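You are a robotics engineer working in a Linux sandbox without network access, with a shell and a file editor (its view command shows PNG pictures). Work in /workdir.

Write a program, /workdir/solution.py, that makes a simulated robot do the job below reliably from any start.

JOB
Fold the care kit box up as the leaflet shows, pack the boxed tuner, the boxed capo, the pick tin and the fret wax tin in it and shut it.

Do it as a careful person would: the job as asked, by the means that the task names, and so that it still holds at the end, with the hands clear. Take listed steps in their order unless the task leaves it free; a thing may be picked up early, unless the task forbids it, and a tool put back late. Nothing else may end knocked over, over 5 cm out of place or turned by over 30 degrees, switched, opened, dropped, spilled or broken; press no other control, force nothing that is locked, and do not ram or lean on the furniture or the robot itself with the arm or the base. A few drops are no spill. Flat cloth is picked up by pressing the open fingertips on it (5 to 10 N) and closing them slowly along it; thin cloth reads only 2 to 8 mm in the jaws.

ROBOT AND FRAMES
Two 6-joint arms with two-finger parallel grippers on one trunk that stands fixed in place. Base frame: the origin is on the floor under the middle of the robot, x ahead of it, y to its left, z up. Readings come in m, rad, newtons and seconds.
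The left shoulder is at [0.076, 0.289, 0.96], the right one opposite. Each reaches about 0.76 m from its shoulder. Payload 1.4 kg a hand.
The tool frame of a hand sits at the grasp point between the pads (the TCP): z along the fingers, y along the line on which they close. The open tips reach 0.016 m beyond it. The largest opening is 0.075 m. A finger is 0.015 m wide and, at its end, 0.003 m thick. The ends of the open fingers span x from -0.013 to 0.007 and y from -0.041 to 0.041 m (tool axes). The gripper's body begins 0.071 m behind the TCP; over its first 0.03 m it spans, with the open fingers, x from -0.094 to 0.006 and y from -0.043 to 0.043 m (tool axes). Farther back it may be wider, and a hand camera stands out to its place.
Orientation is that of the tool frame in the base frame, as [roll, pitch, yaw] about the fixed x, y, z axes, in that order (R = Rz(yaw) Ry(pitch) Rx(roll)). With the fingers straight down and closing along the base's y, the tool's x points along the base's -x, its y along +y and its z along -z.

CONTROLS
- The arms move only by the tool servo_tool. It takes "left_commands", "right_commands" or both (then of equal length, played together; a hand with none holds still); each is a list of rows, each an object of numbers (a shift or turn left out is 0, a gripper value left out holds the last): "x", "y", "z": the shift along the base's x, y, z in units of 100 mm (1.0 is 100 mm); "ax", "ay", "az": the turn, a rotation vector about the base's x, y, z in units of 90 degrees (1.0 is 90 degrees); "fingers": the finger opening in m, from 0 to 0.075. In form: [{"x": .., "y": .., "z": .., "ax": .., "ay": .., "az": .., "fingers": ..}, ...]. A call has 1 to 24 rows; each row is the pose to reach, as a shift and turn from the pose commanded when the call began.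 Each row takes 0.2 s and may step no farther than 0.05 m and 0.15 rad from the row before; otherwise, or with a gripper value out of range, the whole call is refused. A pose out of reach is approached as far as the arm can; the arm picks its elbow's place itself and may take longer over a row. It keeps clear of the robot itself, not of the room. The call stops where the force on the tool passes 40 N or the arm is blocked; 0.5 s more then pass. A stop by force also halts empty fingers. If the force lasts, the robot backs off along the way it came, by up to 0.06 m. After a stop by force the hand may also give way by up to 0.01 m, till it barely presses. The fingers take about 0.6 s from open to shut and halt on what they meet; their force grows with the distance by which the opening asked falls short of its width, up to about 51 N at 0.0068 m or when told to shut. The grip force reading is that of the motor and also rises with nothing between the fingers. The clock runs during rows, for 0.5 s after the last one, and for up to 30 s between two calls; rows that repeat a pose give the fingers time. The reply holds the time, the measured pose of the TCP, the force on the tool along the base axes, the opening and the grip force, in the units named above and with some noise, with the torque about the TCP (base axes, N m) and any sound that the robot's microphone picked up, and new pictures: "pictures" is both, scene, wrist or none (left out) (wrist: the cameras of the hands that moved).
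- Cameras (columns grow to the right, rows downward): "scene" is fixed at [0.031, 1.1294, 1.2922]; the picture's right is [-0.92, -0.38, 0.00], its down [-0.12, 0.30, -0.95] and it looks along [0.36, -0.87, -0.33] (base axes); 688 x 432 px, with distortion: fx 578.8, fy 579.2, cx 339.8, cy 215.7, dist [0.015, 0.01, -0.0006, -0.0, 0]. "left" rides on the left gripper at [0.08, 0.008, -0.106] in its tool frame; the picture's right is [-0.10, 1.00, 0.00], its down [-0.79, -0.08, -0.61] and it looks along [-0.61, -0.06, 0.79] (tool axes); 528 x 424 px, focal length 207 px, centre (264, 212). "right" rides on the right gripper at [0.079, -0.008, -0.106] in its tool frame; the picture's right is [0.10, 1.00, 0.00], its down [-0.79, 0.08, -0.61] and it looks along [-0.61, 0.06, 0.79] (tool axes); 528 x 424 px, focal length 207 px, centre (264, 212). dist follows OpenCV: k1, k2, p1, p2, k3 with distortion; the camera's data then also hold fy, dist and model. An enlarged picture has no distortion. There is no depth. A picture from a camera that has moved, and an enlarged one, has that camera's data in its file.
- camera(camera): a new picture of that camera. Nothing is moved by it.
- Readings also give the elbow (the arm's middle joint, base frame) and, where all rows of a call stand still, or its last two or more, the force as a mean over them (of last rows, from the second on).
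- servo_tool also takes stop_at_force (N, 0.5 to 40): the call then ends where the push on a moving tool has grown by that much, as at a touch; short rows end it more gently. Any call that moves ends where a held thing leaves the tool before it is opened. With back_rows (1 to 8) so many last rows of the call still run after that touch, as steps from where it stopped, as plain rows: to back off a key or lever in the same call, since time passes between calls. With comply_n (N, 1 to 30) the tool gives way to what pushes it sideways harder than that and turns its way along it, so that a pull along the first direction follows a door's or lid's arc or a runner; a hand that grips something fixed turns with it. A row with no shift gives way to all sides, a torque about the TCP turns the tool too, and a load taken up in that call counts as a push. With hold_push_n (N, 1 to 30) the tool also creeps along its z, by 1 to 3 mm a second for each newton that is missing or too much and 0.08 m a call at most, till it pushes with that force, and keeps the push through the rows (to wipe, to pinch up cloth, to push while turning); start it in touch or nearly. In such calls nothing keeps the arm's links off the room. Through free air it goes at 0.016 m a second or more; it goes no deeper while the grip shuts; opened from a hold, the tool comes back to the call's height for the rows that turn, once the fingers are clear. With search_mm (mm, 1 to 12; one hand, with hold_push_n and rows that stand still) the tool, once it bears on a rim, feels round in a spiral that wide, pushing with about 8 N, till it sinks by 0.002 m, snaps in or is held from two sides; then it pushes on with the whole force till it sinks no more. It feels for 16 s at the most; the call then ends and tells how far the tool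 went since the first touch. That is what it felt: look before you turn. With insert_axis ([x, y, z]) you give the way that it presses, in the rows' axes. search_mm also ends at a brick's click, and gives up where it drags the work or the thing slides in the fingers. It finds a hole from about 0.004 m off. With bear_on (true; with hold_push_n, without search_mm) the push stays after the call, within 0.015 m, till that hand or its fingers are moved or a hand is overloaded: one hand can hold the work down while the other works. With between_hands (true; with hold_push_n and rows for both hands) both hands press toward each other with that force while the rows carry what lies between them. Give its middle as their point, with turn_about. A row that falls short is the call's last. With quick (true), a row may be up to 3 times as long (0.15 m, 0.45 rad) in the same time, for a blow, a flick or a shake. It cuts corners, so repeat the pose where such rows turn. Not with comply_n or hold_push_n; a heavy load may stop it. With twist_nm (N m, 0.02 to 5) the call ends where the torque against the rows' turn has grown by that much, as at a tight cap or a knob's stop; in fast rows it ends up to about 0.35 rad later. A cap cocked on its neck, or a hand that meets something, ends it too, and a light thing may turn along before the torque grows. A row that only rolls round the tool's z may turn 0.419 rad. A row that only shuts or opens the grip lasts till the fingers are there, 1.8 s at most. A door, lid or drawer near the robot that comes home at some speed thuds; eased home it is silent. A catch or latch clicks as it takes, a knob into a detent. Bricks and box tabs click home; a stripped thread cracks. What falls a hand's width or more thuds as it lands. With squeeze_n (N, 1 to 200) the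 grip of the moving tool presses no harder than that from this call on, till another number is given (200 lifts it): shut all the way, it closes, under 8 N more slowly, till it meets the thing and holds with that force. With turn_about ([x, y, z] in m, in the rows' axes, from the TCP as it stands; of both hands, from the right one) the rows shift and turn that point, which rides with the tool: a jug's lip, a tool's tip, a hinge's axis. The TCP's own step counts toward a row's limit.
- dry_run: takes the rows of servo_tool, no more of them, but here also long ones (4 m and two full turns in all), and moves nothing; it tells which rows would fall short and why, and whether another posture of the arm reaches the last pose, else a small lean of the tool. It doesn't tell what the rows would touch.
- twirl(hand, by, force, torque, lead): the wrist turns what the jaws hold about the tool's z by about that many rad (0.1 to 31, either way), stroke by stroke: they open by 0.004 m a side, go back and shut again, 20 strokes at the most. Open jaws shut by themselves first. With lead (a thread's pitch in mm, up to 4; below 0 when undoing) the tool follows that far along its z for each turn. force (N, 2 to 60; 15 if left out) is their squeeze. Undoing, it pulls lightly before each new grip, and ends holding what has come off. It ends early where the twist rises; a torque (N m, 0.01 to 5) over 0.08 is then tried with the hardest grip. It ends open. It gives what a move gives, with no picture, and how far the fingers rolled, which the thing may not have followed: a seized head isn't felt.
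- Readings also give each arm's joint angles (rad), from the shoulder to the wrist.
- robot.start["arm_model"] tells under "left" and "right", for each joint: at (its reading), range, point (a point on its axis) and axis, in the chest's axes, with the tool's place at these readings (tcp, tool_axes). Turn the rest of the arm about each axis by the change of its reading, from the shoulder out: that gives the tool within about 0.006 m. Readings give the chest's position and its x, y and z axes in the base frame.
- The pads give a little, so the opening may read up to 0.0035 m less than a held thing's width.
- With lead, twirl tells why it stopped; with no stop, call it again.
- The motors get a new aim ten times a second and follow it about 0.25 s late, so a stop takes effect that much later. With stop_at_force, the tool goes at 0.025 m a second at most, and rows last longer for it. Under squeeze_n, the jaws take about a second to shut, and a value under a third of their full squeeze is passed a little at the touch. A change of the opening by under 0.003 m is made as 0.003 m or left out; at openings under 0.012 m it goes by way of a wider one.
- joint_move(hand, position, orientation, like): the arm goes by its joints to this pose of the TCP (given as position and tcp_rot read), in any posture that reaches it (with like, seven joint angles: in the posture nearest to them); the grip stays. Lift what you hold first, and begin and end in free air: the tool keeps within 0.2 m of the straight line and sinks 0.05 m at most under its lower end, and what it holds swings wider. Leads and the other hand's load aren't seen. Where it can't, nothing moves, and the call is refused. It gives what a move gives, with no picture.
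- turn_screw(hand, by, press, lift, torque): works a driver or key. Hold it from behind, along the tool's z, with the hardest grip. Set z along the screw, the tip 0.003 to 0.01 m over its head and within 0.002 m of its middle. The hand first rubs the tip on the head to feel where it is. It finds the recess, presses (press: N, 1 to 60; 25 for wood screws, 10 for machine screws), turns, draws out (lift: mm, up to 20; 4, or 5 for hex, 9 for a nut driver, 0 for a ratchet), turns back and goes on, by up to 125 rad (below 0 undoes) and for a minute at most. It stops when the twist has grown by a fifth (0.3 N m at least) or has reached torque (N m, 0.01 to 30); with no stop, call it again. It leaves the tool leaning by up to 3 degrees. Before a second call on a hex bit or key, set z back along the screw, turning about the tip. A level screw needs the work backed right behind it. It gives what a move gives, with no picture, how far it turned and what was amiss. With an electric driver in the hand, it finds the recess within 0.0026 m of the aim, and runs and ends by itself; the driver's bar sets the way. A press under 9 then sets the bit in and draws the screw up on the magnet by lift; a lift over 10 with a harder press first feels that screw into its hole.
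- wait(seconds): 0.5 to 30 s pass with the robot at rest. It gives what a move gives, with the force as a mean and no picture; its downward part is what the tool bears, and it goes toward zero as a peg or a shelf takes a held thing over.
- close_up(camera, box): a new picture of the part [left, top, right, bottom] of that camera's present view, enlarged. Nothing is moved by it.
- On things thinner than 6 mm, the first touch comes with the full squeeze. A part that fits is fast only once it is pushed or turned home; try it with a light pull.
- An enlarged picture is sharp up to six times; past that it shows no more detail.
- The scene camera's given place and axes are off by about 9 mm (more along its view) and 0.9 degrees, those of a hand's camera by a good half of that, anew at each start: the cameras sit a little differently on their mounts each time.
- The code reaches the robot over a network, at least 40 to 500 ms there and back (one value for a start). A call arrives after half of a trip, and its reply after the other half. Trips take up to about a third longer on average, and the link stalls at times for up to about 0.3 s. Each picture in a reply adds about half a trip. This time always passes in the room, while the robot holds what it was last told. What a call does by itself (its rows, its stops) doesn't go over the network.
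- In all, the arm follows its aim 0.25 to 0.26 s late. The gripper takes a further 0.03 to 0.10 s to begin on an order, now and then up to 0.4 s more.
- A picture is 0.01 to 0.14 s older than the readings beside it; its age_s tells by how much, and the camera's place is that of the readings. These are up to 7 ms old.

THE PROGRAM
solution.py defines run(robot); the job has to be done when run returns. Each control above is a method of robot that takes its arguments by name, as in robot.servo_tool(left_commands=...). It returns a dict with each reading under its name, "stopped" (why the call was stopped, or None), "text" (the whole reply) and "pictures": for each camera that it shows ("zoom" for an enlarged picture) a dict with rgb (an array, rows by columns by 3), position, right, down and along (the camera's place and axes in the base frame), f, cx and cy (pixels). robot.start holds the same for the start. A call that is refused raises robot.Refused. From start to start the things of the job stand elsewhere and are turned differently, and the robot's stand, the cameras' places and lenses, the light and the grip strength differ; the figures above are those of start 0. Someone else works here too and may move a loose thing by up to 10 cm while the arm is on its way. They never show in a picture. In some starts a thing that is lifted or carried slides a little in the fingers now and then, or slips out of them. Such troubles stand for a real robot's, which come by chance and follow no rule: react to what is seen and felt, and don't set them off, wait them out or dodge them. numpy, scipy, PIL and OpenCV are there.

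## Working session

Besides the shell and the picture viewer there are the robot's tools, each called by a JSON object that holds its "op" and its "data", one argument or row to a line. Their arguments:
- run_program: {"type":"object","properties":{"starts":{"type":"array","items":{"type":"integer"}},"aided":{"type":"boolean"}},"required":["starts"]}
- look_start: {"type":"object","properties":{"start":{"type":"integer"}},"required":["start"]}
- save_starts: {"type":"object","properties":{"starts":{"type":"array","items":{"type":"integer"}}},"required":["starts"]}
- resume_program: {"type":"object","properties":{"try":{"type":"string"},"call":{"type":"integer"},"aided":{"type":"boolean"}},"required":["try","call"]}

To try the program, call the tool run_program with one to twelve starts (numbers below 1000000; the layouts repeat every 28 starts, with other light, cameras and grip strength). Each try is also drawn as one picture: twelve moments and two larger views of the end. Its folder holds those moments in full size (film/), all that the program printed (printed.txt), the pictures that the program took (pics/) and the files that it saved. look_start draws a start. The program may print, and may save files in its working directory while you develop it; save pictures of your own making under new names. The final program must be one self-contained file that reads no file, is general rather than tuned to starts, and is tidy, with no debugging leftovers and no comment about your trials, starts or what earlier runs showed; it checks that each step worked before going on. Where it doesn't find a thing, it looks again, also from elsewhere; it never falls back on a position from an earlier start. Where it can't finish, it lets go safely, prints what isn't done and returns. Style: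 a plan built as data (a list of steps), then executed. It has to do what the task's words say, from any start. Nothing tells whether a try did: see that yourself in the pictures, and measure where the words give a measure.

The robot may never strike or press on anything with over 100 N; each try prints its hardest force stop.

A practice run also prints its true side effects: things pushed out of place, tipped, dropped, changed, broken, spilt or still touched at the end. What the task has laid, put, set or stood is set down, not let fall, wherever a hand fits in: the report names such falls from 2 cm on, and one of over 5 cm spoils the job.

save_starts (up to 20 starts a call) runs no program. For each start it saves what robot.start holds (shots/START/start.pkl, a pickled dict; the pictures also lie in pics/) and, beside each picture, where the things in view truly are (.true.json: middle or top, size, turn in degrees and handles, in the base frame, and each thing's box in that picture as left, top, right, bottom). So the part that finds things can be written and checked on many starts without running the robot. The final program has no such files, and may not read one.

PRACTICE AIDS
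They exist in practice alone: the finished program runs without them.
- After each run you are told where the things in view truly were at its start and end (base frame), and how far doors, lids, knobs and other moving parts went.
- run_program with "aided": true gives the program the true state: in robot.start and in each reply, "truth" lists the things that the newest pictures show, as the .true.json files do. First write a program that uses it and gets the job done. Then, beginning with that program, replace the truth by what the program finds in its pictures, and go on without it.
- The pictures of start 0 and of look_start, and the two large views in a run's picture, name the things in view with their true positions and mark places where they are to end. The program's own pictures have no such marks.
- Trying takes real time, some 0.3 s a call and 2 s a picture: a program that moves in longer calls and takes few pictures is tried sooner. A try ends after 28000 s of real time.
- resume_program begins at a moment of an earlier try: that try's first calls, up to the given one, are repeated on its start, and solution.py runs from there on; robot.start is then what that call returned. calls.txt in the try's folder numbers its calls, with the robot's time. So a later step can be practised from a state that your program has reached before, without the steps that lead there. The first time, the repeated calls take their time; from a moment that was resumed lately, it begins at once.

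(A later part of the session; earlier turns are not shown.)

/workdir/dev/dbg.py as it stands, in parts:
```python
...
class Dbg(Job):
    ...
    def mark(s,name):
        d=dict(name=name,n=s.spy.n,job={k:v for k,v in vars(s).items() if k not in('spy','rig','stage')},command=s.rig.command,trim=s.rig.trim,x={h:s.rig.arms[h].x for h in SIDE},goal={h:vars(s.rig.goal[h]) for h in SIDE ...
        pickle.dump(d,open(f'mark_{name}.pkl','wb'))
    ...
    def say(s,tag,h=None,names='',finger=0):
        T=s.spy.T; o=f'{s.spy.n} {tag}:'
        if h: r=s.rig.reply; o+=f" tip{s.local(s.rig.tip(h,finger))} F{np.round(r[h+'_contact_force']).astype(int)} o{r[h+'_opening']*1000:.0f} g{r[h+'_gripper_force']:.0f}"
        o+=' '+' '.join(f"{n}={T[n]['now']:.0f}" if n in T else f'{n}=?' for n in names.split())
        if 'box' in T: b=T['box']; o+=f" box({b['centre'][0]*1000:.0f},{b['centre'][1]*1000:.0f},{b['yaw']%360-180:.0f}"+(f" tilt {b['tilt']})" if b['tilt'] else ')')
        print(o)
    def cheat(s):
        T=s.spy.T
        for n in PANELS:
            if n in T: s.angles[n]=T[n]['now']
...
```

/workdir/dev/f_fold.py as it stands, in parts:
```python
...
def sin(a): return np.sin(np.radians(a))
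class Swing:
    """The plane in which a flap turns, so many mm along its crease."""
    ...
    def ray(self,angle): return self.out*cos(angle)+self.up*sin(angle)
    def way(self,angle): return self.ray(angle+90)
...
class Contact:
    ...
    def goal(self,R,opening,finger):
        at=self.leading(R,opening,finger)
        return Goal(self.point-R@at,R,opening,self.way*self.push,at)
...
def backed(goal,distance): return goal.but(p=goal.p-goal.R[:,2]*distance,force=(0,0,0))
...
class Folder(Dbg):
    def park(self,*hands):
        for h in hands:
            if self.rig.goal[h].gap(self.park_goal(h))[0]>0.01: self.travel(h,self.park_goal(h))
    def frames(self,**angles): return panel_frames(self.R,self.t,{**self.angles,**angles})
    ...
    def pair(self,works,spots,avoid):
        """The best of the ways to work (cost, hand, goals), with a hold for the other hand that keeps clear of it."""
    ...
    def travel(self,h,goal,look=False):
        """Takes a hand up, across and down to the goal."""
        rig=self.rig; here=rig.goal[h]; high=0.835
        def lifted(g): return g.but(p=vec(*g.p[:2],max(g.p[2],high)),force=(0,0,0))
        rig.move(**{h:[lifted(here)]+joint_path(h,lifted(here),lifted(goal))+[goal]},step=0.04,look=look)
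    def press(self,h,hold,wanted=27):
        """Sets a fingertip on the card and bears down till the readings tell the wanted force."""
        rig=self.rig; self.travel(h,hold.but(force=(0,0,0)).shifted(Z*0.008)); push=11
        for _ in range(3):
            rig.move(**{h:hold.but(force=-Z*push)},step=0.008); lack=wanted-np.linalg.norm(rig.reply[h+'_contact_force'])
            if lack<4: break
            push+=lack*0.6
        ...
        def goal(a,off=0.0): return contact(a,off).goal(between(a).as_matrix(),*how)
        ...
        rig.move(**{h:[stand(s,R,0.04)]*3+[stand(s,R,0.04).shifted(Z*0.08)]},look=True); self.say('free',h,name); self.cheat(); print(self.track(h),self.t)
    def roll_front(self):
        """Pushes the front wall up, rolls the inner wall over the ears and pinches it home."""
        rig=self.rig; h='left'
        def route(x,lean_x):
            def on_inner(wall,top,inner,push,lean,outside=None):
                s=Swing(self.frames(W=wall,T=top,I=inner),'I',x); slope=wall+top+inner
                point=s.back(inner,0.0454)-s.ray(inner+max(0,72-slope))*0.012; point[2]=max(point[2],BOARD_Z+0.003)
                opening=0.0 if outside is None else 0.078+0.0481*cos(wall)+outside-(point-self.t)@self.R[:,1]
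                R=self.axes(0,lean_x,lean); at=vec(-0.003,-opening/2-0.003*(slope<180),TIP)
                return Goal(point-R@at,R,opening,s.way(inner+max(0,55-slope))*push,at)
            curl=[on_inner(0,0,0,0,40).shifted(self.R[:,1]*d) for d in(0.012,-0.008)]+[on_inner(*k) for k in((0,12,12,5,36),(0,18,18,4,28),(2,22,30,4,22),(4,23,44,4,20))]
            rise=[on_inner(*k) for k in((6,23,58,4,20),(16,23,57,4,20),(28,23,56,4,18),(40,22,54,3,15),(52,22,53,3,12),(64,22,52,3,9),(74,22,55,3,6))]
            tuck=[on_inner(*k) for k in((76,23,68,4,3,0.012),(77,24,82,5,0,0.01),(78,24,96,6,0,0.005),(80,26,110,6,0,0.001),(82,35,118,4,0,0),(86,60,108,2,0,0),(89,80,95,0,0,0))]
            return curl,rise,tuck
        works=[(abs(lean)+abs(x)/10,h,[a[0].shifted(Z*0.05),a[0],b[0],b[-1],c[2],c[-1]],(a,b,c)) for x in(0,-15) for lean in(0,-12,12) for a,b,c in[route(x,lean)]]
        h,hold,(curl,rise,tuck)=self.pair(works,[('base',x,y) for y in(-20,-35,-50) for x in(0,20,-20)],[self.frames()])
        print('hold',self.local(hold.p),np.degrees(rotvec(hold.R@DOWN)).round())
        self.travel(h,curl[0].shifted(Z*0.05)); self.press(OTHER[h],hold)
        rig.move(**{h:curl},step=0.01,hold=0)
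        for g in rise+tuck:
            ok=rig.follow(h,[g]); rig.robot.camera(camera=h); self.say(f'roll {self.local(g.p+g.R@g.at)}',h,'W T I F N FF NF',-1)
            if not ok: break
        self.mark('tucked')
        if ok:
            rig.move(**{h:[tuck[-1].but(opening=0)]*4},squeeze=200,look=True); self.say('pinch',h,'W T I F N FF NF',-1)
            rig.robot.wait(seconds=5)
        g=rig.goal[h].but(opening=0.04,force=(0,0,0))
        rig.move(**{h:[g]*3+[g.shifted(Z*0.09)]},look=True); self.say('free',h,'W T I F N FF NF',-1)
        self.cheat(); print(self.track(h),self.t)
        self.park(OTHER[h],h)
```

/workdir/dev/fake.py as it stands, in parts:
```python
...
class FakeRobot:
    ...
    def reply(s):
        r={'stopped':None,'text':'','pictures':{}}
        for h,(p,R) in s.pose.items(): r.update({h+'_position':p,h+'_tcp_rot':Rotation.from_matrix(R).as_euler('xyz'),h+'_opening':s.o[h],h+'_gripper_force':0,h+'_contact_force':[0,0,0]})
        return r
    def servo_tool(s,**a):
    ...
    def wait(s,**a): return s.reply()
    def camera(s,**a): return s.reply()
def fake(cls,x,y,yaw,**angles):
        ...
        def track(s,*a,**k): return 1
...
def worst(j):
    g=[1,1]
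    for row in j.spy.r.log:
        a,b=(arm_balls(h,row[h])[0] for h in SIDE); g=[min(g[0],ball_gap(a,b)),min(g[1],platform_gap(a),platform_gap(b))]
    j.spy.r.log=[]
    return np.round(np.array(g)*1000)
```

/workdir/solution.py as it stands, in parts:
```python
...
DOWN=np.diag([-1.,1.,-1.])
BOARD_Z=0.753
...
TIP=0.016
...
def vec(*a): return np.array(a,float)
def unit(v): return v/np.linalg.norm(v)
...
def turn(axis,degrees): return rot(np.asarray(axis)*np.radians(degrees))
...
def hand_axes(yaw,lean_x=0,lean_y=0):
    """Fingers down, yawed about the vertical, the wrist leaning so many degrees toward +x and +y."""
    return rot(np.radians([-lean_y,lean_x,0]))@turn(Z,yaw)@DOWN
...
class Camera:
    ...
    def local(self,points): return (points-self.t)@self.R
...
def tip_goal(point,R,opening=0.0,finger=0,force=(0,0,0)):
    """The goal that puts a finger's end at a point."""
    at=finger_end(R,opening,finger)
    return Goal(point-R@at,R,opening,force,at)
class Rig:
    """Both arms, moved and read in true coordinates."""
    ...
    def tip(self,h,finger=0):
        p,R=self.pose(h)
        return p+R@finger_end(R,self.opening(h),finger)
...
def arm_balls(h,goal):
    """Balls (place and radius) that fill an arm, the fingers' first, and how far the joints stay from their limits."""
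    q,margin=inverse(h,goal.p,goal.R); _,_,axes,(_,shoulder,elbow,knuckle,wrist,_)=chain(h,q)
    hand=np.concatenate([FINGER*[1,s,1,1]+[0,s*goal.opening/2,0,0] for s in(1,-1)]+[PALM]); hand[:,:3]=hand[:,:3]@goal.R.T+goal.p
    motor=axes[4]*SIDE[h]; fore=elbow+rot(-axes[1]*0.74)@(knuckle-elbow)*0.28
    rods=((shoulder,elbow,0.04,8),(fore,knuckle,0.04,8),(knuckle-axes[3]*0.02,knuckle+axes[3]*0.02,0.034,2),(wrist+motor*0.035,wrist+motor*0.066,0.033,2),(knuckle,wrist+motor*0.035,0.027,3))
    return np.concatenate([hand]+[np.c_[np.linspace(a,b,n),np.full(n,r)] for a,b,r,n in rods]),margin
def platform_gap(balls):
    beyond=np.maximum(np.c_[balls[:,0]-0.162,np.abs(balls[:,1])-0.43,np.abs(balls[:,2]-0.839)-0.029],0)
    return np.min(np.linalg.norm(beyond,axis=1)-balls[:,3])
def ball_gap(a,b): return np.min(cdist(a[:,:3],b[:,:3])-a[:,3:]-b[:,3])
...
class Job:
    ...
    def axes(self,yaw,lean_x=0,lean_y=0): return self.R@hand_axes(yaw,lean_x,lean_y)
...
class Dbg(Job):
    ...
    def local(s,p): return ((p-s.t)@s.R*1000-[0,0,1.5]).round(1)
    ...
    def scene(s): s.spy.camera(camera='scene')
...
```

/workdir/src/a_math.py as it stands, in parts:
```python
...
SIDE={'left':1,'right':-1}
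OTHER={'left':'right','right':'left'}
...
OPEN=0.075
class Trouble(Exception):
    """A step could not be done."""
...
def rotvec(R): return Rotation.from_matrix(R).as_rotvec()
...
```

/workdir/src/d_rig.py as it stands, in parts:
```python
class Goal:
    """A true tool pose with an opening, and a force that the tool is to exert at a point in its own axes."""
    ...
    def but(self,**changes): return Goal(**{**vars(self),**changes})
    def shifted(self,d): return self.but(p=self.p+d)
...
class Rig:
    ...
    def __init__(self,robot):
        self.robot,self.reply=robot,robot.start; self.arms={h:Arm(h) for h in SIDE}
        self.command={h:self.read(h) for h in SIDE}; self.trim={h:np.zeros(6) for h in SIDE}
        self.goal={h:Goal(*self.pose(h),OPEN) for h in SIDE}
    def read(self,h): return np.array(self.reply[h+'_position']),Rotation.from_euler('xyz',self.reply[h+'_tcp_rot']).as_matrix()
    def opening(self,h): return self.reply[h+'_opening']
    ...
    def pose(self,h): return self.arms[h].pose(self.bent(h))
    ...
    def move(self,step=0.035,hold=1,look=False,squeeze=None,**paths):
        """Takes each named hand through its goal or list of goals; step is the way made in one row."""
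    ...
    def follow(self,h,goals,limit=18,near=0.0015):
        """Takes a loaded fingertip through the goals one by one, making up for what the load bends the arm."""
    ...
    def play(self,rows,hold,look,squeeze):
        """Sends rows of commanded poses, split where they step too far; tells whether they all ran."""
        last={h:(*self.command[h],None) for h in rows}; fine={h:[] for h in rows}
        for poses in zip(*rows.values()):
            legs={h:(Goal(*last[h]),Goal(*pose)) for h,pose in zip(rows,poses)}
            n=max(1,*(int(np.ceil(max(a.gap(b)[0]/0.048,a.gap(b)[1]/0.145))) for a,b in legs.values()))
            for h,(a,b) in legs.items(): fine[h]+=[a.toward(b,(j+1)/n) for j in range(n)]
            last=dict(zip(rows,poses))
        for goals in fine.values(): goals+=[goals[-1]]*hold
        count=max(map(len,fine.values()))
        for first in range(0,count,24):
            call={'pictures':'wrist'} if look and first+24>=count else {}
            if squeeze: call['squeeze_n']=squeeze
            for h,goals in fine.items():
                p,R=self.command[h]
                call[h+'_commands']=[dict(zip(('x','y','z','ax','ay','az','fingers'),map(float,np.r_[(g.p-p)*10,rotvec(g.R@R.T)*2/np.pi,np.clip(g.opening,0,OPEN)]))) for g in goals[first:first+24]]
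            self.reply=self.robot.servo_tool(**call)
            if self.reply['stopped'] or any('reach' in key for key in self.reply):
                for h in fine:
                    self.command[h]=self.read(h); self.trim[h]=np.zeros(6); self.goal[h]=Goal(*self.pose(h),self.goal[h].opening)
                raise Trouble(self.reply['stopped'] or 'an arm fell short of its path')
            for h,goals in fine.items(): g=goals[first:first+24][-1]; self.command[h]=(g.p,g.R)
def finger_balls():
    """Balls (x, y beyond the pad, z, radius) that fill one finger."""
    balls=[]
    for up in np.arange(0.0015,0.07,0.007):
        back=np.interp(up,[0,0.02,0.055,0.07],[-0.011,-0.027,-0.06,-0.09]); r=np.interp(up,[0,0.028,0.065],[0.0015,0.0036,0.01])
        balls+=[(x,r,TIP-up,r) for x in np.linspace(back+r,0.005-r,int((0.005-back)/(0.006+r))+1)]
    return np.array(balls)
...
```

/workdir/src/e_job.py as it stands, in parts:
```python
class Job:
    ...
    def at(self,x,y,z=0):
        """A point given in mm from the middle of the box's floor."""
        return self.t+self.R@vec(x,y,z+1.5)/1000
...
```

{"op": "resume_program", "data": {
  "try": "047_start10",
  "call": 130,
  "aided": true
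}}

```text
start 10: the program crashed; ended at 423 s after 49 calls; force stops 0; side effects: care box is still touched; care box front is still touched; care box inner is still touched; picture: runs/053_start10/film.png
truly, at the start (base frame, m): care kit box middle [0.423, 0.015, 0.754], turned -178.0 degrees; boxed tuner middle [0.451, 0.339, 0.764], turned 111.0 degrees; care kit box inside top [0.423, 0.014, 0.756], turned -178.0 degrees; boxed capo middle [0.307, 0.292, 0.762], turned -53.0 degrees; pick tin middle [0.38, -0.401, 0.761], turned 11.0 degrees; fret wax tin middle [0.298, -0.387, 0.762], turned -26.0 degrees; care kit box right front ear middle [0.309, 0.114, 0.754], turned to -0.0 degrees (shut 90.0, open 0.0); care kit box right lid wing middle [0.329, -0.187, 0.754], turned to 0.0 degrees (shut 90.0, open 0.0); care kit box lid middle [0.429, -0.181, 0.754], turned to 0.0 degrees (shut 90.0, open 0.0); care kit box right back ear middle [0.316, -0.088, 0.754], turned to 0.0 degrees (shut 90.0, open 0.0); care kit box wall top middle [0.419, 0.143, 0.754], turned to -0.0 degrees (shut 90.0, open 0.0); care kit box inner wall middle [0.418, 0.17, 0.754], turned to 0.0 degrees (shut 90.0, open 0.0); care kit box front wall middle [0.42, 0.116, 0.754], turned to -0.0 degrees (shut 90.0, open 0.0); care kit box back wall middle [0.426, -0.085, 0.754], turned to -0.0 degrees (shut 90.0, open 0.0); care kit box lid flap middle [0.432, -0.272, 0.754], turned to 0.0 degrees (shut 90.0, open 0.0); care kit box right side middle [0.313, 0.012, 0.754], turned to 0.0 degrees (shut 90.0, open 0.0)
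truly, at the end (base frame, m): care kit box middle [0.39, 0.03, 0.754], turned 174.0 degrees; boxed tuner middle [0.451, 0.339, 0.764], turned 111.0 degrees; care kit box inside top [0.39, 0.028, 0.756], turned 174.0 degrees; boxed capo middle [0.307, 0.292, 0.762], turned -53.0 degrees; pick tin middle [0.379, -0.401, 0.761], turned 11.0 degrees; care kit box inner wall middle [0.397, 0.094, 0.786], turned to 124.2 degrees (shut 90.0, open 0.0); care kit box wall top middle [0.398, 0.104, 0.805], turned to 35.8 degrees (shut 90.0, open 0.0); care kit box front wall middle [0.398, 0.106, 0.779], turned to 90.4 degrees (shut 90.0, open 0.0); care kit box right front ear middle [0.339, 0.109, 0.78], turned to 89.9 degrees (shut 90.0, open 0.0); packing board middle [0.425, -0.031, 0.746], turned -88.0 degrees; care kit box back wall middle [0.379, -0.07, 0.755], turned to 0.2 degrees (shut 90.0, open 0.0); care kit box right back ear middle [0.321, -0.04, 0.78], turned to 82.4 degrees (shut 90.0, open 0.0); care kit box left back ear middle [0.443, -0.051, 0.78], turned to 86.8 degrees (shut 90.0, open 0.0); care kit box right side middle [0.303, 0.039, 0.779], turned to 87.0 degrees (shut 90.0, open 0.0); care kit box left side middle [0.477, 0.021, 0.779], turned to 87.0 degrees (shut 90.0, open 0.0); care kit box lid middle [0.369, -0.165, 0.755], turned to -0.2 degrees (shut 90.0, open 0.0)
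truly, parts that move: care kit box right front ear turns from 90 (shut) to 0 (open) degrees: -0 at the start, -0 to 92.2 on the way, 89.9 at the end; care kit box right lid wing turns from 90 (shut) to 0 (open) degrees: 0 at the start, 0 to 0 on the way, 0 at the end; care kit box lid turns from 90 (shut) to 0 (open) degrees: 0 at the start, -0.2 to 0 on the way, -0.2 at the end; care kit box right back ear turns from 90 (shut) to 0 (open) degrees: 0 at the start, 0 to 82.4 on the way, 82.4 at the end; care kit box wall top turns from 90 (shut) to 0 (open) degrees: -0 at the start, -0 to 35.8 on the way, 35.8 at the end; care kit box inner wall turns from 90 (shut) to 0 (open) degrees: 0 at the start, 0 to 127.3 on the way, 124.2 at the end; care kit box front wall turns from 90 (shut) to 0 (open) degrees: -0 at the start, -0.2 to 90.5 on the way, 90.4 at the end; care kit box back wall turns from 90 (shut) to 0 (open) degrees: -0 at the start, -0 to 0.2 on the way, 0.2 at the end
hold [ -1.5 -28.2  14.2] [ 29. -21.  -6.]
138 roll [  0.  133.7  40.2]: tip[ -2.8 135.6  39.5] F[-3  4  0] o0 g44 W=12 T=? I=48 F=80 N=78 FF=64 NF=84 box(388,26,-7)
141 roll [ -0.  126.2  49.5]: tip[ -0.1 129.6  49. ] F[-1  4 -2] o0 g44 W=20 T=? I=47 F=80 N=78 FF=64 NF=84 box(389,26,-7)
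143 roll [  0.  115.   58.9]: tip[  0.2 117.7  56.8] F[-1  4 -1] o0 g44 W=30 T=? I=50 F=78 N=78 FF=65 NF=84 box(389,26,-7)
145 roll [  0.  103.3  66.3]: tip[ -0.  105.9  64.8] F[ 0  2 -1] o0 g45 W=42 T=22 I=48 F=? N=78 FF=70 NF=84 box(389,26,-7)
147 roll [-0.  89.1 70.7]: tip[-0.1 91.2 71.7] F[-3  4  0] o0 g45 W=56 T=20 I=44 F=? N=78 FF=77 NF=84 box(389,26,-7)
151 roll [ 0.  74.3 72.2]: tip[ 0.5 76.2 72. ] F[4 0 4] o0 g45 W=66 T=21 I=48 F=? N=78 FF=81 NF=84 box(389,27,-7)
153 roll [-0.  60.5 69.2]: tip[-0.  63.1 69.3] F[-4  3  5] o0 g45 W=76 T=22 I=49 F=? N=77 FF=85 NF=86 box(389,27,-6)
158 roll [-0.  54.8 61.1]: tip[ 0.7 57.2 58.8] F[ 4 -4  5] o47 g1 W=81 T=21 I=67 F=? N=78 FF=87 NF=87 box(389,27,-6)
161 roll [ 0.  52.6 52. ]: tip[-0.5 53.2 54. ] F[ 2 -2 11] o47 g0 W=83 T=19 I=77 F=? N=78 FF=93 NF=92 box(389,27,-6)
166 roll [-0.  52.8 43.5]: tip[-2.  55.9 42.4] F[ 1 -1  1] o40 g1 W=84 T=19 I=99 F=? N=84 FF=89 NF=89 box(389,28,-6)
171 roll [ 0.  55.  34.2]: tip[-4.1 58.8 32.6] F[ 1 -2  2] o32 g0 W=88 T=19 I=118 F=? N=86 FF=89 NF=89 box(390,29,-6)
176 roll [ 0.  59.6 25.9]: tip[-3.3 60.1 25.6] F[-4  0  3] o25 g0 W=90 T=19 I=125 F=? N=86 FF=90 NF=90 box(390,30,-6)
Traceback (most recent call last):
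  File "solution.py", line 728, in run
    j.roll_front(); j.mark('front')
    ~~~~~~~~~~~~^^
  File "solution.py", line 716, in roll_front
    ok=rig.follow(h,[g]); rig.robot.camera(camera=h); self.say(f'roll {self.local(g.p+g.R@g.at)}',h,'W T I F N FF NF',-1)
  File "solution.py", line 339, in follow
    self.play({h:[self.row(h,goal,self.trim[h])]},1,False,None)
    ~~~~~~~~~^^^^^^^^^^^^^^^^^^^^^^^^^^^^^^^^^^^^^^^^^^^^^^^^^^
  File "solution.py", line 366, in play
    raise Trouble(self.reply['stopped'] or 'an arm fell short of its path')
<run_path>.Trouble: stopped in row 2 (left hand): the held thing left the tool; the commanded pose is now the measured one
```

```bash
cd /workdir; python3 - <<'P'
s=open('src/d_rig.py').read()
old=s[s.index("        count=max(map(len,fine.values()))"):s.index("def finger_balls():")]
s=s.replace(old,'''        count=max(map(len,fine.values())); first=0
        while first<count:
            call={'pictures':'wrist'} if look and first+24>=count else {}
            if squeeze: call['squeeze_n']=squeeze
            for h,goals in fine.items():
                p,R=self.command[h]
                call[h+'_commands']=[dict(zip(('x','y','z','ax','ay','az','fingers'),map(float,np.r_[(g.p-p)*10,rotvec(g.R@R.T)*2/np.pi,np.clip(g.opening,0,OPEN)]))) for g in goals[first:first+24]]
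            self.reply=self.robot.servo_tool(**call); why=self.reply['stopped']
            if why or any('reach' in key for key in self.reply):
                for h in fine: self.command[h]=self.read(h)
                if why and 'left the tool' in why and not self.carrying:
                    done=int(why.split('row ')[1].split()[0].strip(':')) if 'row ' in why else 24
                    return self.play({h:[(g.p,g.R,g.opening) for g in goals[min(first+done,count)-1:]] for h,goals in fine.items()},0,look,squeeze)
                for h in fine: self.trim[h]=np.zeros(6); self.goal[h]=Goal(*self.pose(h),self.goal[h].opening)
                raise Trouble(why or 'an arm fell short of its path')
            for h,goals in fine.items(): g=goals[first:first+24][-1]; self.command[h]=(g.p,g.R)
            first+=24
''').replace("self.goal={h:Goal(*self.pose(h),OPEN) for h in SIDE}\n","self.goal={h:Goal(*self.pose(h),OPEN) for h in SIDE}; self.carrying=False\n",1)
open('src/d_rig.py','w').write(s)
s=open('dev/f_fold.py').read()
i=s.index("        self.travel(h,curl[0].shifted(Z*0.05)); self.press(OTHER[h],hold)\n        rig.move(**{h:curl}")
s=s[:i]+'''        if self.stage!='hooked':
            self.travel(h,curl[0].shifted(Z*0.05)); self.press(OTHER[h],hold)
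            rig.move(**{h:curl},step=0.01,hold=0)
            for g in rise+tuck[:5]:
                ok=rig.follow(h,[g])
                if not ok: break
            self.mark('hooked')
        home=Goal(self.at(0,73,14+16),tuck[-1].R,0.02)
        for o in(0.02,0.016,0.012,0.009,0.006):
            rig.move(**{h:home.but(opening=o)},squeeze=200,hold=3,look=True); self.say('pinch',h,'W T I F N FF NF',-1)
        rig.robot.wait(seconds=3)
        g=rig.goal[h].but(opening=0.04,force=(0,0,0))
        rig.move(**{h:[g]*3+[g.shifted(Z*0.09)]},look=True); self.say('free',h,'W T I F N FF NF',-1)
        self.cheat(); print(self.track(h),self.t)
        self.park(OTHER[h],h)
'''
open('dev/f_fold.py','w').write(s)
P
./mk e31 047 Ip
```

```text
resume 047_start10 call 130
```

{"op": "resume_program", "data": {
  "try": "047_start10",
  "call": 130,
  "aided": true
}}

```text
start 10: the program ran to its end; ended at 445 s after 49 calls; force stops 0; side effects: none; picture: runs/054_start10/film.png
truly, at the start (base frame, m): care kit box middle [0.423, 0.015, 0.754], turned -178.0 degrees; boxed tuner middle [0.451, 0.339, 0.764], turned 111.0 degrees; care kit box inside top [0.423, 0.014, 0.756], turned -178.0 degrees; boxed capo middle [0.307, 0.292, 0.762], turned -53.0 degrees; pick tin middle [0.38, -0.401, 0.761], turned 11.0 degrees; fret wax tin middle [0.298, -0.387, 0.762], turned -26.0 degrees; care kit box right front ear middle [0.309, 0.114, 0.754], turned to -0.0 degrees (shut 90.0, open 0.0); care kit box right lid wing middle [0.329, -0.187, 0.754], turned to 0.0 degrees (shut 90.0, open 0.0); care kit box lid middle [0.429, -0.181, 0.754], turned to 0.0 degrees (shut 90.0, open 0.0); care kit box right back ear middle [0.316, -0.088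, 0.754], turned to 0.0 degrees (shut 90.0, open 0.0); care kit box wall top middle [0.419, 0.143, 0.754], turned to -0.0 degrees (shut 90.0, open 0.0); care kit box inner wall middle [0.418, 0.17, 0.754], turned to 0.0 degrees (shut 90.0, open 0.0); care kit box front wall middle [0.42, 0.116, 0.754], turned to -0.0 degrees (shut 90.0, open 0.0); care kit box back wall middle [0.426, -0.085, 0.754], turned to -0.0 degrees (shut 90.0, open 0.0); care kit box lid flap middle [0.432, -0.272, 0.754], turned to 0.0 degrees (shut 90.0, open 0.0); care kit box right side middle [0.313, 0.012, 0.754], turned to 0.0 degrees (shut 90.0, open 0.0)
truly, at the end (base frame, m): care kit box middle [0.396, 0.038, 0.754], turned 174.0 degrees; boxed tuner middle [0.451, 0.339, 0.764], turned 111.0 degrees; care kit box inside top [0.396, 0.037, 0.756], turned 174.0 degrees; boxed capo middle [0.307, 0.292, 0.762], turned -53.0 degrees; pick tin middle [0.379, -0.401, 0.761], turned 11.0 degrees; fret wax tin middle [0.298, -0.386, 0.762], turned -26.0 degrees; care kit box lid flap middle [0.365, -0.247, 0.755], turned to 1.0 degrees (shut 90.0, open 0.0); care kit box wall top middle [0.407, 0.145, 0.796], turned to 24.9 degrees (shut 90.0, open 0.0); care kit box inner wall middle [0.405, 0.125, 0.811], turned to 72.5 degrees (shut 90.0, open 0.0); care kit box lid middle [0.375, -0.157, 0.755], turned to -0.7 degrees (shut 90.0, open 0.0); care kit box right front ear middle [0.341, 0.121, 0.784], turned to 84.3 degrees (shut 90.0, open 0.0); care kit box right lid wing middle [0.275, -0.149, 0.755], turned to 1.4 degrees (shut 90.0, open 0.0); care kit box front wall middle [0.405, 0.129, 0.774], turned to 52.2 degrees (shut 90.0, open 0.0); care kit box left lid wing middle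 [0.474, -0.17, 0.755], turned to 0.1 degrees (shut 90.0, open 0.0); care kit box left front ear middle [0.466, 0.11, 0.783], turned to 79.6 degrees (shut 90.0, open 0.0); teal t-shirt middle [0.608, -0.681, 0.772], its own corners (two of the hem, then the upper outer ends) [[0.529, -0.685, 0.741], [0.601, -0.677, 0.741], [0.657, -0.779, 0.741], [0.553, -0.604, 0.741]], the middle of its top edge [0.692, -0.703, 0.745], 20% lying open
truly, parts that move: care kit box right front ear turns from 90 (shut) to 0 (open) degrees: -0 at the start, -0 to 90.2 on the way, 84.3 at the end; care kit box right lid wing turns from 90 (shut) to 0 (open) degrees: 0 at the start, 0 to 1.4 on the way, 1.4 at the end; care kit box lid turns from 90 (shut) to 0 (open) degrees: 0 at the start, -0.7 to 0 on the way, -0.7 at the end; care kit box right back ear turns from 90 (shut) to 0 (open) degrees: 0 at the start, 0 to 82.4 on the way, 82.2 at the end; care kit box wall top turns from 90 (shut) to 0 (open) degrees: -0 at the start, -0 to 58.4 on the way, 24.9 at the end; care kit box inner wall turns from 90 (shut) to 0 (open) degrees: 0 at the start, 0 to 123.6 on the way, 72.5 at the end; care kit box front wall turns from 90 (shut) to 0 (open) degrees: -0 at the start, -0.2 to 90.6 on the way, 52.2 at the end; care kit box back wall turns from 90 (shut) to 0 (open) degrees: -0 at the start, -1.7 to 12.1 on the way, 0.5 at the end
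hold [ -1.5 -28.2  14.2] [ 29. -21.  -6.]
166 pinch: tip[-2.5 61.8 15.3] F[-4  1  4] o21 g2 W=90 T=35 I=123 F=? N=87 FF=90 NF=90 box(390,30,-6)
167 pinch: tip[-1.8 66.6 13.4] F[-5  3  3] o16 g8 W=90 T=43 I=124 F=? N=87 FF=90 NF=90 box(390,30,-6)
169 pinch: tip[-1.1 70.4 13. ] F[-1  2  2] o10 g8 W=90 T=55 I=121 F=? N=88 FF=90 NF=90 box(391,30,-7)
171 pinch: tip[-1.  71.  12.7] F[2 0 2] o10 g8 W=91 T=58 I=121 F=? N=88 FF=90 NF=90 box(391,30,-7)
172 pinch: tip[ 0.4 70.9 12.5] F[-4  3  1] o8 g33 W=91 T=58 I=121 F=? N=88 FF=90 NF=90 box(392,29,-7)
174 free: tip[10.4 64.9 86.1] F[  2   0 -18] o44 g54 W=81 T=11 I=110 F=? N=87 FF=88 NF=88 box(412,66,-7 tilt 24)
0 [0.3801 0.0294 0.7545]
179 end: W=52 T=25 I=72 F=? N=? FF=? NF=84 FB=? NB=? box(396,38,-6)
```

```bash
cd /workdir; cat > /tmp/t.py <<'P'
exec(open('solution.py').read()); exec(open('dev/fake.py').read())
for box in((0.39,0.03,-6),(0.40,0.2,10),(0.40,-0.04,0),(0.41,0.25,-15)):
  j=fake(Folder,*box,W=90,T=58,I=121,F=88,N=88,FF=90,NF=90,FB=85,NB=85)
  for xl,yawl in((0,0),(40,0),(65,0),(-40,0),(-65,0)):
    for llx,lly in((0,0),(15,0),(-15,0)):
      left=Goal(j.at(xl,73,30),j.axes(yawl,llx,lly),0.012); A,m=arm_balls('left',left); out=[]
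      if m<0.1: continue
      for xr in(-70,70):
        for yaw in(-135,-90,-45,0,45,90,135):
          for lx in(-30,-15,0,15,30):
            for ly in(0,-15,-30):
              g=tip_goal(j.at(xr,72,52),j.axes(yaw,lx,ly)); B,m=arm_balls('right',g)
              if m>0.12 and platform_gap(B)>0.028 and ball_gap(A,B)>0.033: out.append((round(np.hypot(lx,ly)),xr,yaw,lx,ly,round(ball_gap(A,B)*1000)))
      print(box,xl,llx,len(out),sorted(out)[:3])
P
python3 /tmp/t.py
```

```text
(0.39, 0.03, -6) 0 0 0 []
(0.39, 0.03, -6) 0 15 0 []
(0.39, 0.03, -6) 0 -15 0 []
(0.39, 0.03, -6) 40 0 0 []
(0.39, 0.03, -6) 40 -15 0 []
(0.39, 0.03, -6) 65 0 1 [(42, -70, 135, -30, -30, 41)]
(0.39, 0.03, -6) 65 -15 0 []
(0.39, 0.03, -6) -40 0 0 []
(0.39, 0.03, -6) -40 15 0 []
(0.39, 0.03, -6) -40 -15 0 []
(0.39, 0.03, -6) -65 0 0 []
(0.39, 0.03, -6) -65 15 0 []
(0.39, 0.03, -6) -65 -15 0 []
(0.4, 0.2, 10) 0 0 0 []
(0.4, 0.2, 10) 0 15 0 []
(0.4, 0.2, 10) 0 -15 0 []
(0.4, 0.2, 10) 40 0 0 []
(0.4, 0.2, 10) 40 15 0 []
(0.4, 0.2, 10) 40 -15 0 []
(0.4, 0.2, 10) 65 0 1 [(42, -70, 135, -30, -30, 36)]
(0.4, 0.2, 10) 65 15 1 [(34, -70, -45, -15, -30, 40)]
(0.4, 0.2, 10) 65 -15 0 []
(0.4, 0.2, 10) -40 0 0 []
(0.4, 0.2, 10) -40 15 0 []
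(0.4, 0.2, 10) -40 -15 0 []
(0.4, 0.2, 10) -65 0 0 []
(0.4, 0.2, 10) -65 15 0 []
(0.4, 0.2, 10) -65 -15 0 []
(0.4, -0.04, 0) 0 0 0 []
(0.4, -0.04, 0) 0 15 0 []
(0.4, -0.04, 0) 0 -15 0 []
(0.4, -0.04, 0) 40 0 0 []
(0.4, -0.04, 0) 40 -15 0 []
(0.4, -0.04, 0) 65 -15 0 []
(0.4, -0.04, 0) -40 0 0 []
(0.4, -0.04, 0) -40 15 0 []
(0.4, -0.04, 0) -40 -15 0 []
(0.4, -0.04, 0) -65 0 0 []
(0.4, -0.04, 0) -65 15 0 []
(0.4, -0.04, 0) -65 -15 1 [(30, 70, 45, 0, -30, 35)]
(0.41, 0.25, -15) 0 0 0 []
(0.41, 0.25, -15) 0 15 0 []
(0.41, 0.25, -15) 0 -15 0 []
(0.41, 0.25, -15) 40 0 0 []
(0.41, 0.25, -15) 40 15 0 []
(0.41, 0.25, -15) 40 -15 0 []
(0.41, 0.25, -15) 65 0 0 []
(0.41, 0.25, -15) 65 -15 0 []
(0.41, 0.25, -15) -40 0 0 []
(0.41, 0.25, -15) -40 15 0 []
(0.41, 0.25, -15) -40 -15 0 []
(0.41, 0.25, -15) -65 0 0 []
(0.41, 0.25, -15) -65 15 0 []
(0.41, 0.25, -15) -65 -15 0 []
```

```bash
cd /workdir; python3 - <<'P'
s=open('dev/f_fold.py').read()
i=s.index("        home=Goal(self.at(0,73,14+16),tuck[-1].R,0.02)")
s=s[:i]+'''        home=Goal(self.at(0,73,14+16),tuck[-1].R,0.007)
        rig.move(**{h:[home.but(opening=0.016),home,home]},squeeze=200,hold=3); self.say('pinch',h,'W T I F N FF NF',-1)
        rig.robot.wait(seconds=8)
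        back=[g.but(force=(0,0,0)) for g in tuck[4::-1]]
        rig.move(**{h:back+[back[-1].shifted(Z*0.07)]},step=0.008,look=True); self.say('free',h,'W T I F N FF NF',-1)
        self.cheat(); print(self.track(h),self.t)
        self.park(OTHER[h],h)
    def lock_front(self):
        """One finger folds the inner wall in while the other presses on the wall's top, till the tabs click."""
        rig=self.rig; h='left'; span=0.068
        def stand(inside,top_y,drop,force,finger):
            dy=min(top_y-(inside-self.t)@self.R[:,1],0.018); across=self.R@unit(vec(np.sqrt(span**2-dy**2-drop**2),dy,drop)); x=unit(np.cross(Z,across))
            R=np.array([x,across,np.cross(x,across)]).T; low=vec(0.005,-span/2-0.0015,TIP)
            return Goal(inside-R@low,R,span-0.003,force,low if finger<0 else vec(-0.003,span/2-0.0015,TIP))
        def on_inner(wall,top,inner,push):
            s=Swing(self.frames(W=wall,T=top,I=inner),'I',-28)
            return stand(s.back(inner,0.03)+Z*0.015*max(0,sin(wall+top+inner)),0.08,0.03,s.way(inner)*push,-1)
        tuck=[on_inner(*k) for k in((52,25,72,0),(62,25,72,2),(72,25,72,2),(79,25,74,3),(82,26,85,4),(84,28,98,5),(86,30,110,5),(88,36,116,5))]
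        press=[stand(self.at(-28,y,z),0.079,drop,self.R@vec(0,-4,-down),1) for y,z,drop,down in((62,22,0.03,8),(65,20,0.03,14),(68,19,0.03,18),(71,18,0.03,20),(74,18,0.03,22))]
        h,hold,_=self.pair([(0,h,[tuck[0].shifted(Z*0.05),tuck[0],tuck[3],tuck[-1],press[-1]],0)],[('base',0,-45),('L',-20,-170),('L',-20,-240)],[self.frames()])
        print('hold',self.local(hold.p),np.degrees(rotvec(hold.R@DOWN)).round())
        self.travel(h,tuck[0].shifted(Z*0.03)); self.press(OTHER[h],hold,15)
        for g in tuck:
            ok=rig.follow(h,[g]); rig.robot.camera(camera=h); self.say(f'lock {self.local(g.p+g.R@g.at)}',h,'W T I F N FF NF',-1)
        self.mark('landed')
        for g in press:
            rig.move(**{h:g},step=0.008,hold=2,look=True); self.say(f'press {self.local(rig.tip(h,1))}',h,'W T I F N FF NF',-1)
        rig.robot.wait(seconds=3)
        back=[g.but(force=(0,0,0)).shifted(Z*0.004) for g in tuck[:3:-1]]
        rig.move(**{h:back+[back[-1].shifted(Z*0.07)]},step=0.008,look=True); self.say('free',h,'W T I F N FF NF',-1)
        self.cheat(); print(self.track(h),self.t)
        self.park(OTHER[h],h)
'''
open('dev/f_fold.py','w').write(s)
P
cat > dev/e31.py <<'P'
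def run(robot):
    j=Folder(robot); rig=j.rig
    if j.stage!='rolled': j.roll_front(); j.mark('rolled')
    j.lock_front(); j.mark('front')
    j.scene(); j.say('end',None,'W T I F N FF NF FB NB')
P
./mk e31; cat > /tmp/t.py <<'P'
exec(open('solution.py').read()); exec(open('dev/fake.py').read())
j=fake(Folder,0.39,0.03,-6,W=52,T=25,I=72,F=80,N=80,FF=85,NF=85,FB=85,NB=85)
j.lock_front(); print(worst(j))
P
python3 /tmp/t.py; ./mk e31 054 hooked
```

```text
hold [ -21.4 -168.6   16. ] [  0.   0. -51.]
1 [0.39   0.03   0.7545]
[34. 52.]resume 054_start10 call 164
```

{"op": "resume_program", "data": {
  "try": "054_start10",
  "call": 164,
  "aided": true
}}

```text
start 10: the program crashed; ended at 467 s after 31 calls; force stops 1, the hardest at 44 N; side effects: care box inner is still touched; care box lid is still touched; picture: runs/055_start10/film.png
truly, at the start (base frame, m): care kit box middle [0.423, 0.015, 0.754], turned -178.0 degrees; boxed tuner middle [0.451, 0.339, 0.764], turned 111.0 degrees; care kit box inside top [0.423, 0.014, 0.756], turned -178.0 degrees; boxed capo middle [0.307, 0.292, 0.762], turned -53.0 degrees; pick tin middle [0.38, -0.401, 0.761], turned 11.0 degrees; fret wax tin middle [0.298, -0.387, 0.762], turned -26.0 degrees; care kit box right front ear middle [0.309, 0.114, 0.754], turned to -0.0 degrees (shut 90.0, open 0.0); care kit box right lid wing middle [0.329, -0.187, 0.754], turned to 0.0 degrees (shut 90.0, open 0.0); care kit box lid middle [0.429, -0.181, 0.754], turned to 0.0 degrees (shut 90.0, open 0.0); care kit box right back ear middle [0.316, -0.088, 0.754], turned to 0.0 degrees (shut 90.0, open 0.0); care kit box wall top middle [0.419, 0.143, 0.754], turned to -0.0 degrees (shut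 90.0, open 0.0); care kit box inner wall middle [0.418, 0.17, 0.754], turned to 0.0 degrees (shut 90.0, open 0.0); care kit box front wall middle [0.42, 0.116, 0.754], turned to -0.0 degrees (shut 90.0, open 0.0); care kit box back wall middle [0.426, -0.085, 0.754], turned to -0.0 degrees (shut 90.0, open 0.0); care kit box lid flap middle [0.432, -0.272, 0.754], turned to 0.0 degrees (shut 90.0, open 0.0); care kit box right side middle [0.313, 0.012, 0.754], turned to 0.0 degrees (shut 90.0, open 0.0)
truly, at the end (base frame, m): care kit box middle [0.39, 0.029, 0.754], turned 174.0 degrees; boxed tuner middle [0.451, 0.339, 0.764], turned 111.0 degrees; care kit box inside top [0.389, 0.027, 0.756], turned 174.0 degrees; boxed capo middle [0.307, 0.292, 0.762], turned -53.0 degrees; pick tin middle [0.379, -0.401, 0.761], turned 11.0 degrees; fret wax tin middle [0.298, -0.386, 0.762], turned -26.0 degrees; care kit box inner wall middle [0.398, 0.105, 0.802], turned to 94.4 degrees (shut 90.0, open 0.0); care kit box lid middle [0.369, -0.166, 0.754], turned to 0.1 degrees (shut 90.0, open 0.0); care kit box wall top middle [0.4, 0.128, 0.8], turned to 27.4 degrees (shut 90.0, open 0.0); care kit box front wall middle [0.399, 0.117, 0.776], turned to 61.3 degrees (shut 90.0, open 0.0); care kit box back wall middle [0.379, -0.071, 0.754], turned to -0.1 degrees (shut 90.0, open 0.0); care kit box right front ear middle [0.34, 0.104, 0.778], turned to 96.7 degrees (shut 90.0, open 0.0); care kit box right lid wing middle [0.269, -0.159, 0.755], turned to 0.2 degrees (shut 90.0, open 0.0); care kit box left front ear middle [0.454, 0.097, 0.778], turned to 88.1 degrees (shut 90.0, open 0.0); care kit box right back ear middle [0.322, -0.041, 0.778], turned to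 82.4 degrees (shut 90.0, open 0.0); care kit box right side middle [0.304, 0.038, 0.779], turned to 90.6 degrees (shut 90.0, open 0.0)
truly, parts that move: care kit box right front ear turns from 90 (shut) to 0 (open) degrees: -0 at the start, -0 to 101.3 on the way, 96.7 at the end; care kit box right lid wing turns from 90 (shut) to 0 (open) degrees: 0 at the start, 0 to 0.2 on the way, 0.2 at the end; care kit box lid turns from 90 (shut) to 0 (open) degrees: 0 at the start, -0.1 to 0.1 on the way, 0.1 at the end; care kit box right back ear turns from 90 (shut) to 0 (open) degrees: 0 at the start, 0 to 82.4 on the way, 82.4 at the end; care kit box wall top turns from 90 (shut) to 0 (open) degrees: -0 at the start, -0 to 59.5 on the way, 27.4 at the end; care kit box inner wall turns from 90 (shut) to 0 (open) degrees: 0 at the start, 0 to 122.2 on the way, 94.4 at the end; care kit box front wall turns from 90 (shut) to 0 (open) degrees: -0 at the start, -0.2 to 90.6 on the way, 61.3 at the end; care kit box back wall turns from 90 (shut) to 0 (open) degrees: -0 at the start, -0.1 to 0.2 on the way, -0.1 at the end
hold [ -1.5 -28.2  14.2] [ 29. -21.  -6.]
165 pinch: tip[-4.2 72.1 20.3] F[ 0  2 13] o9 g22 W=91 T=56 I=122 F=? N=88 FF=90 NF=90 box(390,30,-6)
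167 free: tip[ -0.8  59.3 127.9] F[ 0 -2 -2] o46 g0 W=52 T=33 I=72 F=80 N=78 FF=? NF=84 box(390,30,-6)
0.5573770491803278 [0.3815 0.036  0.7545]
hold [ -22.  -170.    16.3] [ 0.  0. -5.]
176 lock [-28.   82.7  67.7]: tip[-25.7  75.1  69.8] F[0 0 2] o65 g0 W=52 T=33 I=72 F=? N=? FF=80 NF=84 box(390,29,-6)
179 lock [-28.   72.   65.5]: tip[-23.1  64.4  65.5] F[-3  4  0] o65 g0 W=52 T=33 I=72 F=? N=? FF=80 NF=84 box(390,29,-6)
181 lock [-28.   61.3  61.3]: tip[-21.3  55.4  63. ] F[-2  3  1] o65 g0 W=51 T=33 I=72 F=? N=? FF=80 NF=84 box(389,29,-6)
186 lock [-28.   54.1  55.6]: tip[-22.2  47.   57.5] F[ 2 -3  6] o65 g0 W=60 T=34 I=75 F=? N=? FF=90 NF=96 box(389,29,-6)
189 lock [-28.   51.5  47.5]: tip[-22.4  44.8  47.7] F[-2  1  6] o65 g0 W=61 T=35 I=85 F=? N=89 FF=89 NF=98 box(389,29,-6)
192 lock [-28.   52.2  39.1]: tip[-23.3  46.2  46. ] F[-6 -6 24] o64 g0 W=61 T=32 I=89 F=? N=90 FF=88 NF=98 box(389,29,-6)
194 lock [-28.   54.9  32.2]: tip[-23.7  47.6  42.7] F[-9 -9 29] o64 g0 W=61 T=30 I=92 F=? N=91 FF=88 NF=97 box(390,29,-6)
Traceback (most recent call last):
  File "solution.py", line 759, in run
    j.lock_front(); j.mark('front')
    ~~~~~~~~~~~~^^
  File "solution.py", line 747, in lock_front
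    ok=rig.follow(h,[g]); rig.robot.camera(camera=h); self.say(f'lock {self.local(g.p+g.R@g.at)}',h,'W T I F N FF NF',-1)
  File "solution.py", line 339, in follow
    self.play({h:[self.row(h,goal,self.trim[h])]},1,False,None)
    ~~~~~~~~~^^^^^^^^^^^^^^^^^^^^^^^^^^^^^^^^^^^^^^^^^^^^^^^^^^
  File "solution.py", line 369, in play
    raise Trouble(why or 'an arm fell short of its path')
<run_path>.Trouble: stopped in row 2 (left hand): the force on the tool passed its limit at 44 N (the readings are from after the stop); the commanded pose is now the measured one
```

```bash
cd /workdir; python3 - <<'P'
s=open('dev/f_fold.py').read()
i=s.index("    def roll_front(self):")
s=s[:i]+'''    def roll_front(self):
        """Rolls the front wall up and over the ears with one finger; the other then presses its tabs home."""
        rig=self.rig; h='left'; wide=0.065
        def stand(point,yaw,lean_x,lean_y,opening,force):
            R=self.R@(turn(Z,yaw+90)@hand_axes(-90,lean_x,0) if yaw<-60 else hand_axes(yaw,lean_x,lean_y)); at=vec(0.005,-opening/2-0.003,TIP)
            return Goal(point-R@at,R,opening,force,at)
        def on_inner(wall,top,inner,push,lean_y=0,yaw=0,lean_x=0,opening=0.0):
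            s=Swing(self.frames(W=wall,T=top,I=inner),'I',-20); slope=wall+top+inner
            point=s.back(inner,0.0454)-s.ray(inner+max(0,72-slope))*0.012; point[2]=max(point[2],BOARD_Z+0.003)
            return stand(point,yaw,lean_x,lean_y,opening,s.way(inner+max(0,55-slope))*push)
        def on_top(y,z,yaw,down): return stand(self.at(-20,y,z),yaw,-28,0,wide,self.R@vec(0,-4,-down)).but(at=vec(-0.003,wide/2,TIP))
        curl=[on_inner(0,0,0,0,40).shifted(self.R[:,1]*d) for d in(0.012,-0.008)]+[on_inner(*k) for k in((0,12,12,5,36),(0,18,18,4,28),(2,22,30,4,22),(4,23,44,4,20))]
        rise=[on_inner(*k) for k in((6,23,58,4,20),(22,23,56,4,19),(40,22,54,3,15),(58,22,52,3,10),(74,22,55,3,6),(76,23,68,4,3),(78,23,82,5))]
        swivel=[on_inner(79,23,85,5,0,*k) for k in((-25,-6),(-50,-10),(-75,-14),(-90,-18,0.02),(-90,-22,0.04),(-85,-26,wide))]
        tuck=[on_inner(*k,0,yaw,-28,wide) for *k,yaw in((82,23,98,5,-78),(86,24,112,5,-72),(89,30,118,5,-72))]
        press=[on_top(*k) for k in((62,20,-74,8),(65,18,-77,14),(68,17,-80,18),(71,16,-83,20),(74,16,-86,22))]
        h,hold,_=self.pair([(0,h,[curl[0].shifted(Z*0.05),curl[0],rise[0],*rise[4:],*swivel,tuck[-1],press[-1]],0)],[('base',x,y) for y in(-20,-35,-50) for x in(0,20,-20)],[self.frames()])
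        print('hold',self.local(hold.p),np.degrees(rotvec(hold.R@DOWN)).round())
        if self.stage!='landed':
            self.travel(h,curl[0].shifted(Z*0.05)); self.press(OTHER[h],hold)
            rig.move(**{h:curl},step=0.01,hold=0)
            for g in rise+swivel+tuck:
                ok=rig.follow(h,[g]); rig.robot.camera(camera=h); p,R=rig.pose(h); self.say(f'roll {self.local(g.p+g.R@g.at)}{self.local(p+R@g.at)}',h,'W T I F N FF NF',1)
                if not ok: break
            self.mark('landed')
        for g in press:
            rig.move(**{h:g},step=0.008,hold=2,look=True); self.say(f'press {self.local(rig.tip(h,-1))}',h,'W T I F N FF NF',1)
        rig.robot.wait(seconds=3)
        back=[g.but(force=(0,0,0)).shifted(Z*0.004) for g in tuck[::-1]]
        rig.move(**{h:back+[back[-1].shifted(Z*0.07)]},step=0.008,look=True); self.say('free',h,'W T I F N FF NF',-1)
        self.cheat(); print(self.track(h),self.t)
        self.park(OTHER[h],h)
'''
open('dev/f_fold.py','w').write(s)
P
cat > dev/e31.py <<'P'
def run(robot):
    j=Folder(robot); rig=j.rig
    j.roll_front(); j.mark('front')
    j.scene(); j.say('end',None,'W T I F N FF NF FB NB')
P
./mk e31; cat > /tmp/t.py <<'P'
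exec(open('solution.py').read()); exec(open('dev/fake.py').read())
Rig.follow=lambda s,h,g:(s.move(**{h:g}),1)[1]
for box in((0.39,0.03,-6),(0.40,0.2,10),(0.40,-0.04,0),(0.41,0.25,-15),(0.37,0.1,10)):
  j=fake(Folder,*box,W=0,T=4,I=9,F=80,N=80,FF=85,NF=85,FB=85,NB=85)
  try: j.roll_front(); print(worst(j))
  except Trouble as e: print(box,e)
P
python3 /tmp/t.py; ./mk e31 047 Ip
```

```text
(0.39, 0.03, -6) no way for the two hands to reach
(0.4, 0.2, 10) no way for the two hands to reach
(0.4, -0.04, 0) no way for the two hands to reach
(0.41, 0.25, -15) no way for the two hands to reach
(0.37, 0.1, 10) no way for the two hands to reachresume 047_start10 call 130
```

```bash
cd /workdir; python3 - <<'P'
s=open('dev/f_fold.py').read()
old=s[s.index("        h,hold,_=self.pair([(0,h,[curl[0].shifted(Z*0.05),curl[0],rise[0]"):s.index("            self.mark('landed')")]
s=s.replace(old,'''        hold=self.pair([(0,h,[curl[0].shifted(Z*0.05),curl[0],rise[0],*rise[4:]],0)],[('base',x,y) for y in(-20,-35,-50) for x in(0,20,-20)],[self.frames()])[1]
        later=self.pair([(0,h,[*swivel,tuck[-1],press[-1]],0)],[('L',-20,-170),('L',-20,-240)],[self.frames()])[1]
        print('hold',self.local(hold.p),np.degrees(rotvec(hold.R@DOWN)).round())
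        def go(goals):
            for g in goals:
                ok=rig.follow(h,[g]); rig.robot.camera(camera=h); p,R=rig.pose(h); self.say(f'roll {self.local(g.p+g.R@g.at)}{self.local(p+R@g.at)}',h,'W T I F N FF NF',1)
                if not ok: break
        if self.stage!='landed':
            self.travel(h,curl[0].shifted(Z*0.05)); self.press(OTHER[h],hold)
            rig.move(**{h:curl},step=0.01,hold=0); go(rise); self.mark('risen')
            rig.move(**{OTHER[h]:backed(hold,0.09)}); self.press(OTHER[h],later,15); go(swivel+tuck)
''')
open('dev/f_fold.py','w').write(s)
P
./mk e31; python3 /tmp/t.py; ./mk e31 047 Ip
```

```text
hold [ -1.5 -28.2  14.2] [ 29. -22.  -6.]
1 [0.39   0.03   0.7545]
[33. 32.]
hold [ -1.5 -28.2  14.2] [ 32. -17.  10.]
1 [0.4    0.2    0.7545]
[39. 52.]
hold [ -1.5 -28.2  14.2] [ 30. -20.  -0.]
1 [ 0.4    -0.04    0.7545]
[66. 52.]
(0.41, 0.25, -15) no way for the two hands to reach
hold [ -1.5 -28.2  14.2] [ 32. -17.  10.]
1 [0.37   0.1    0.7545]
[65. 30.]resume 047_start10 call 130
```

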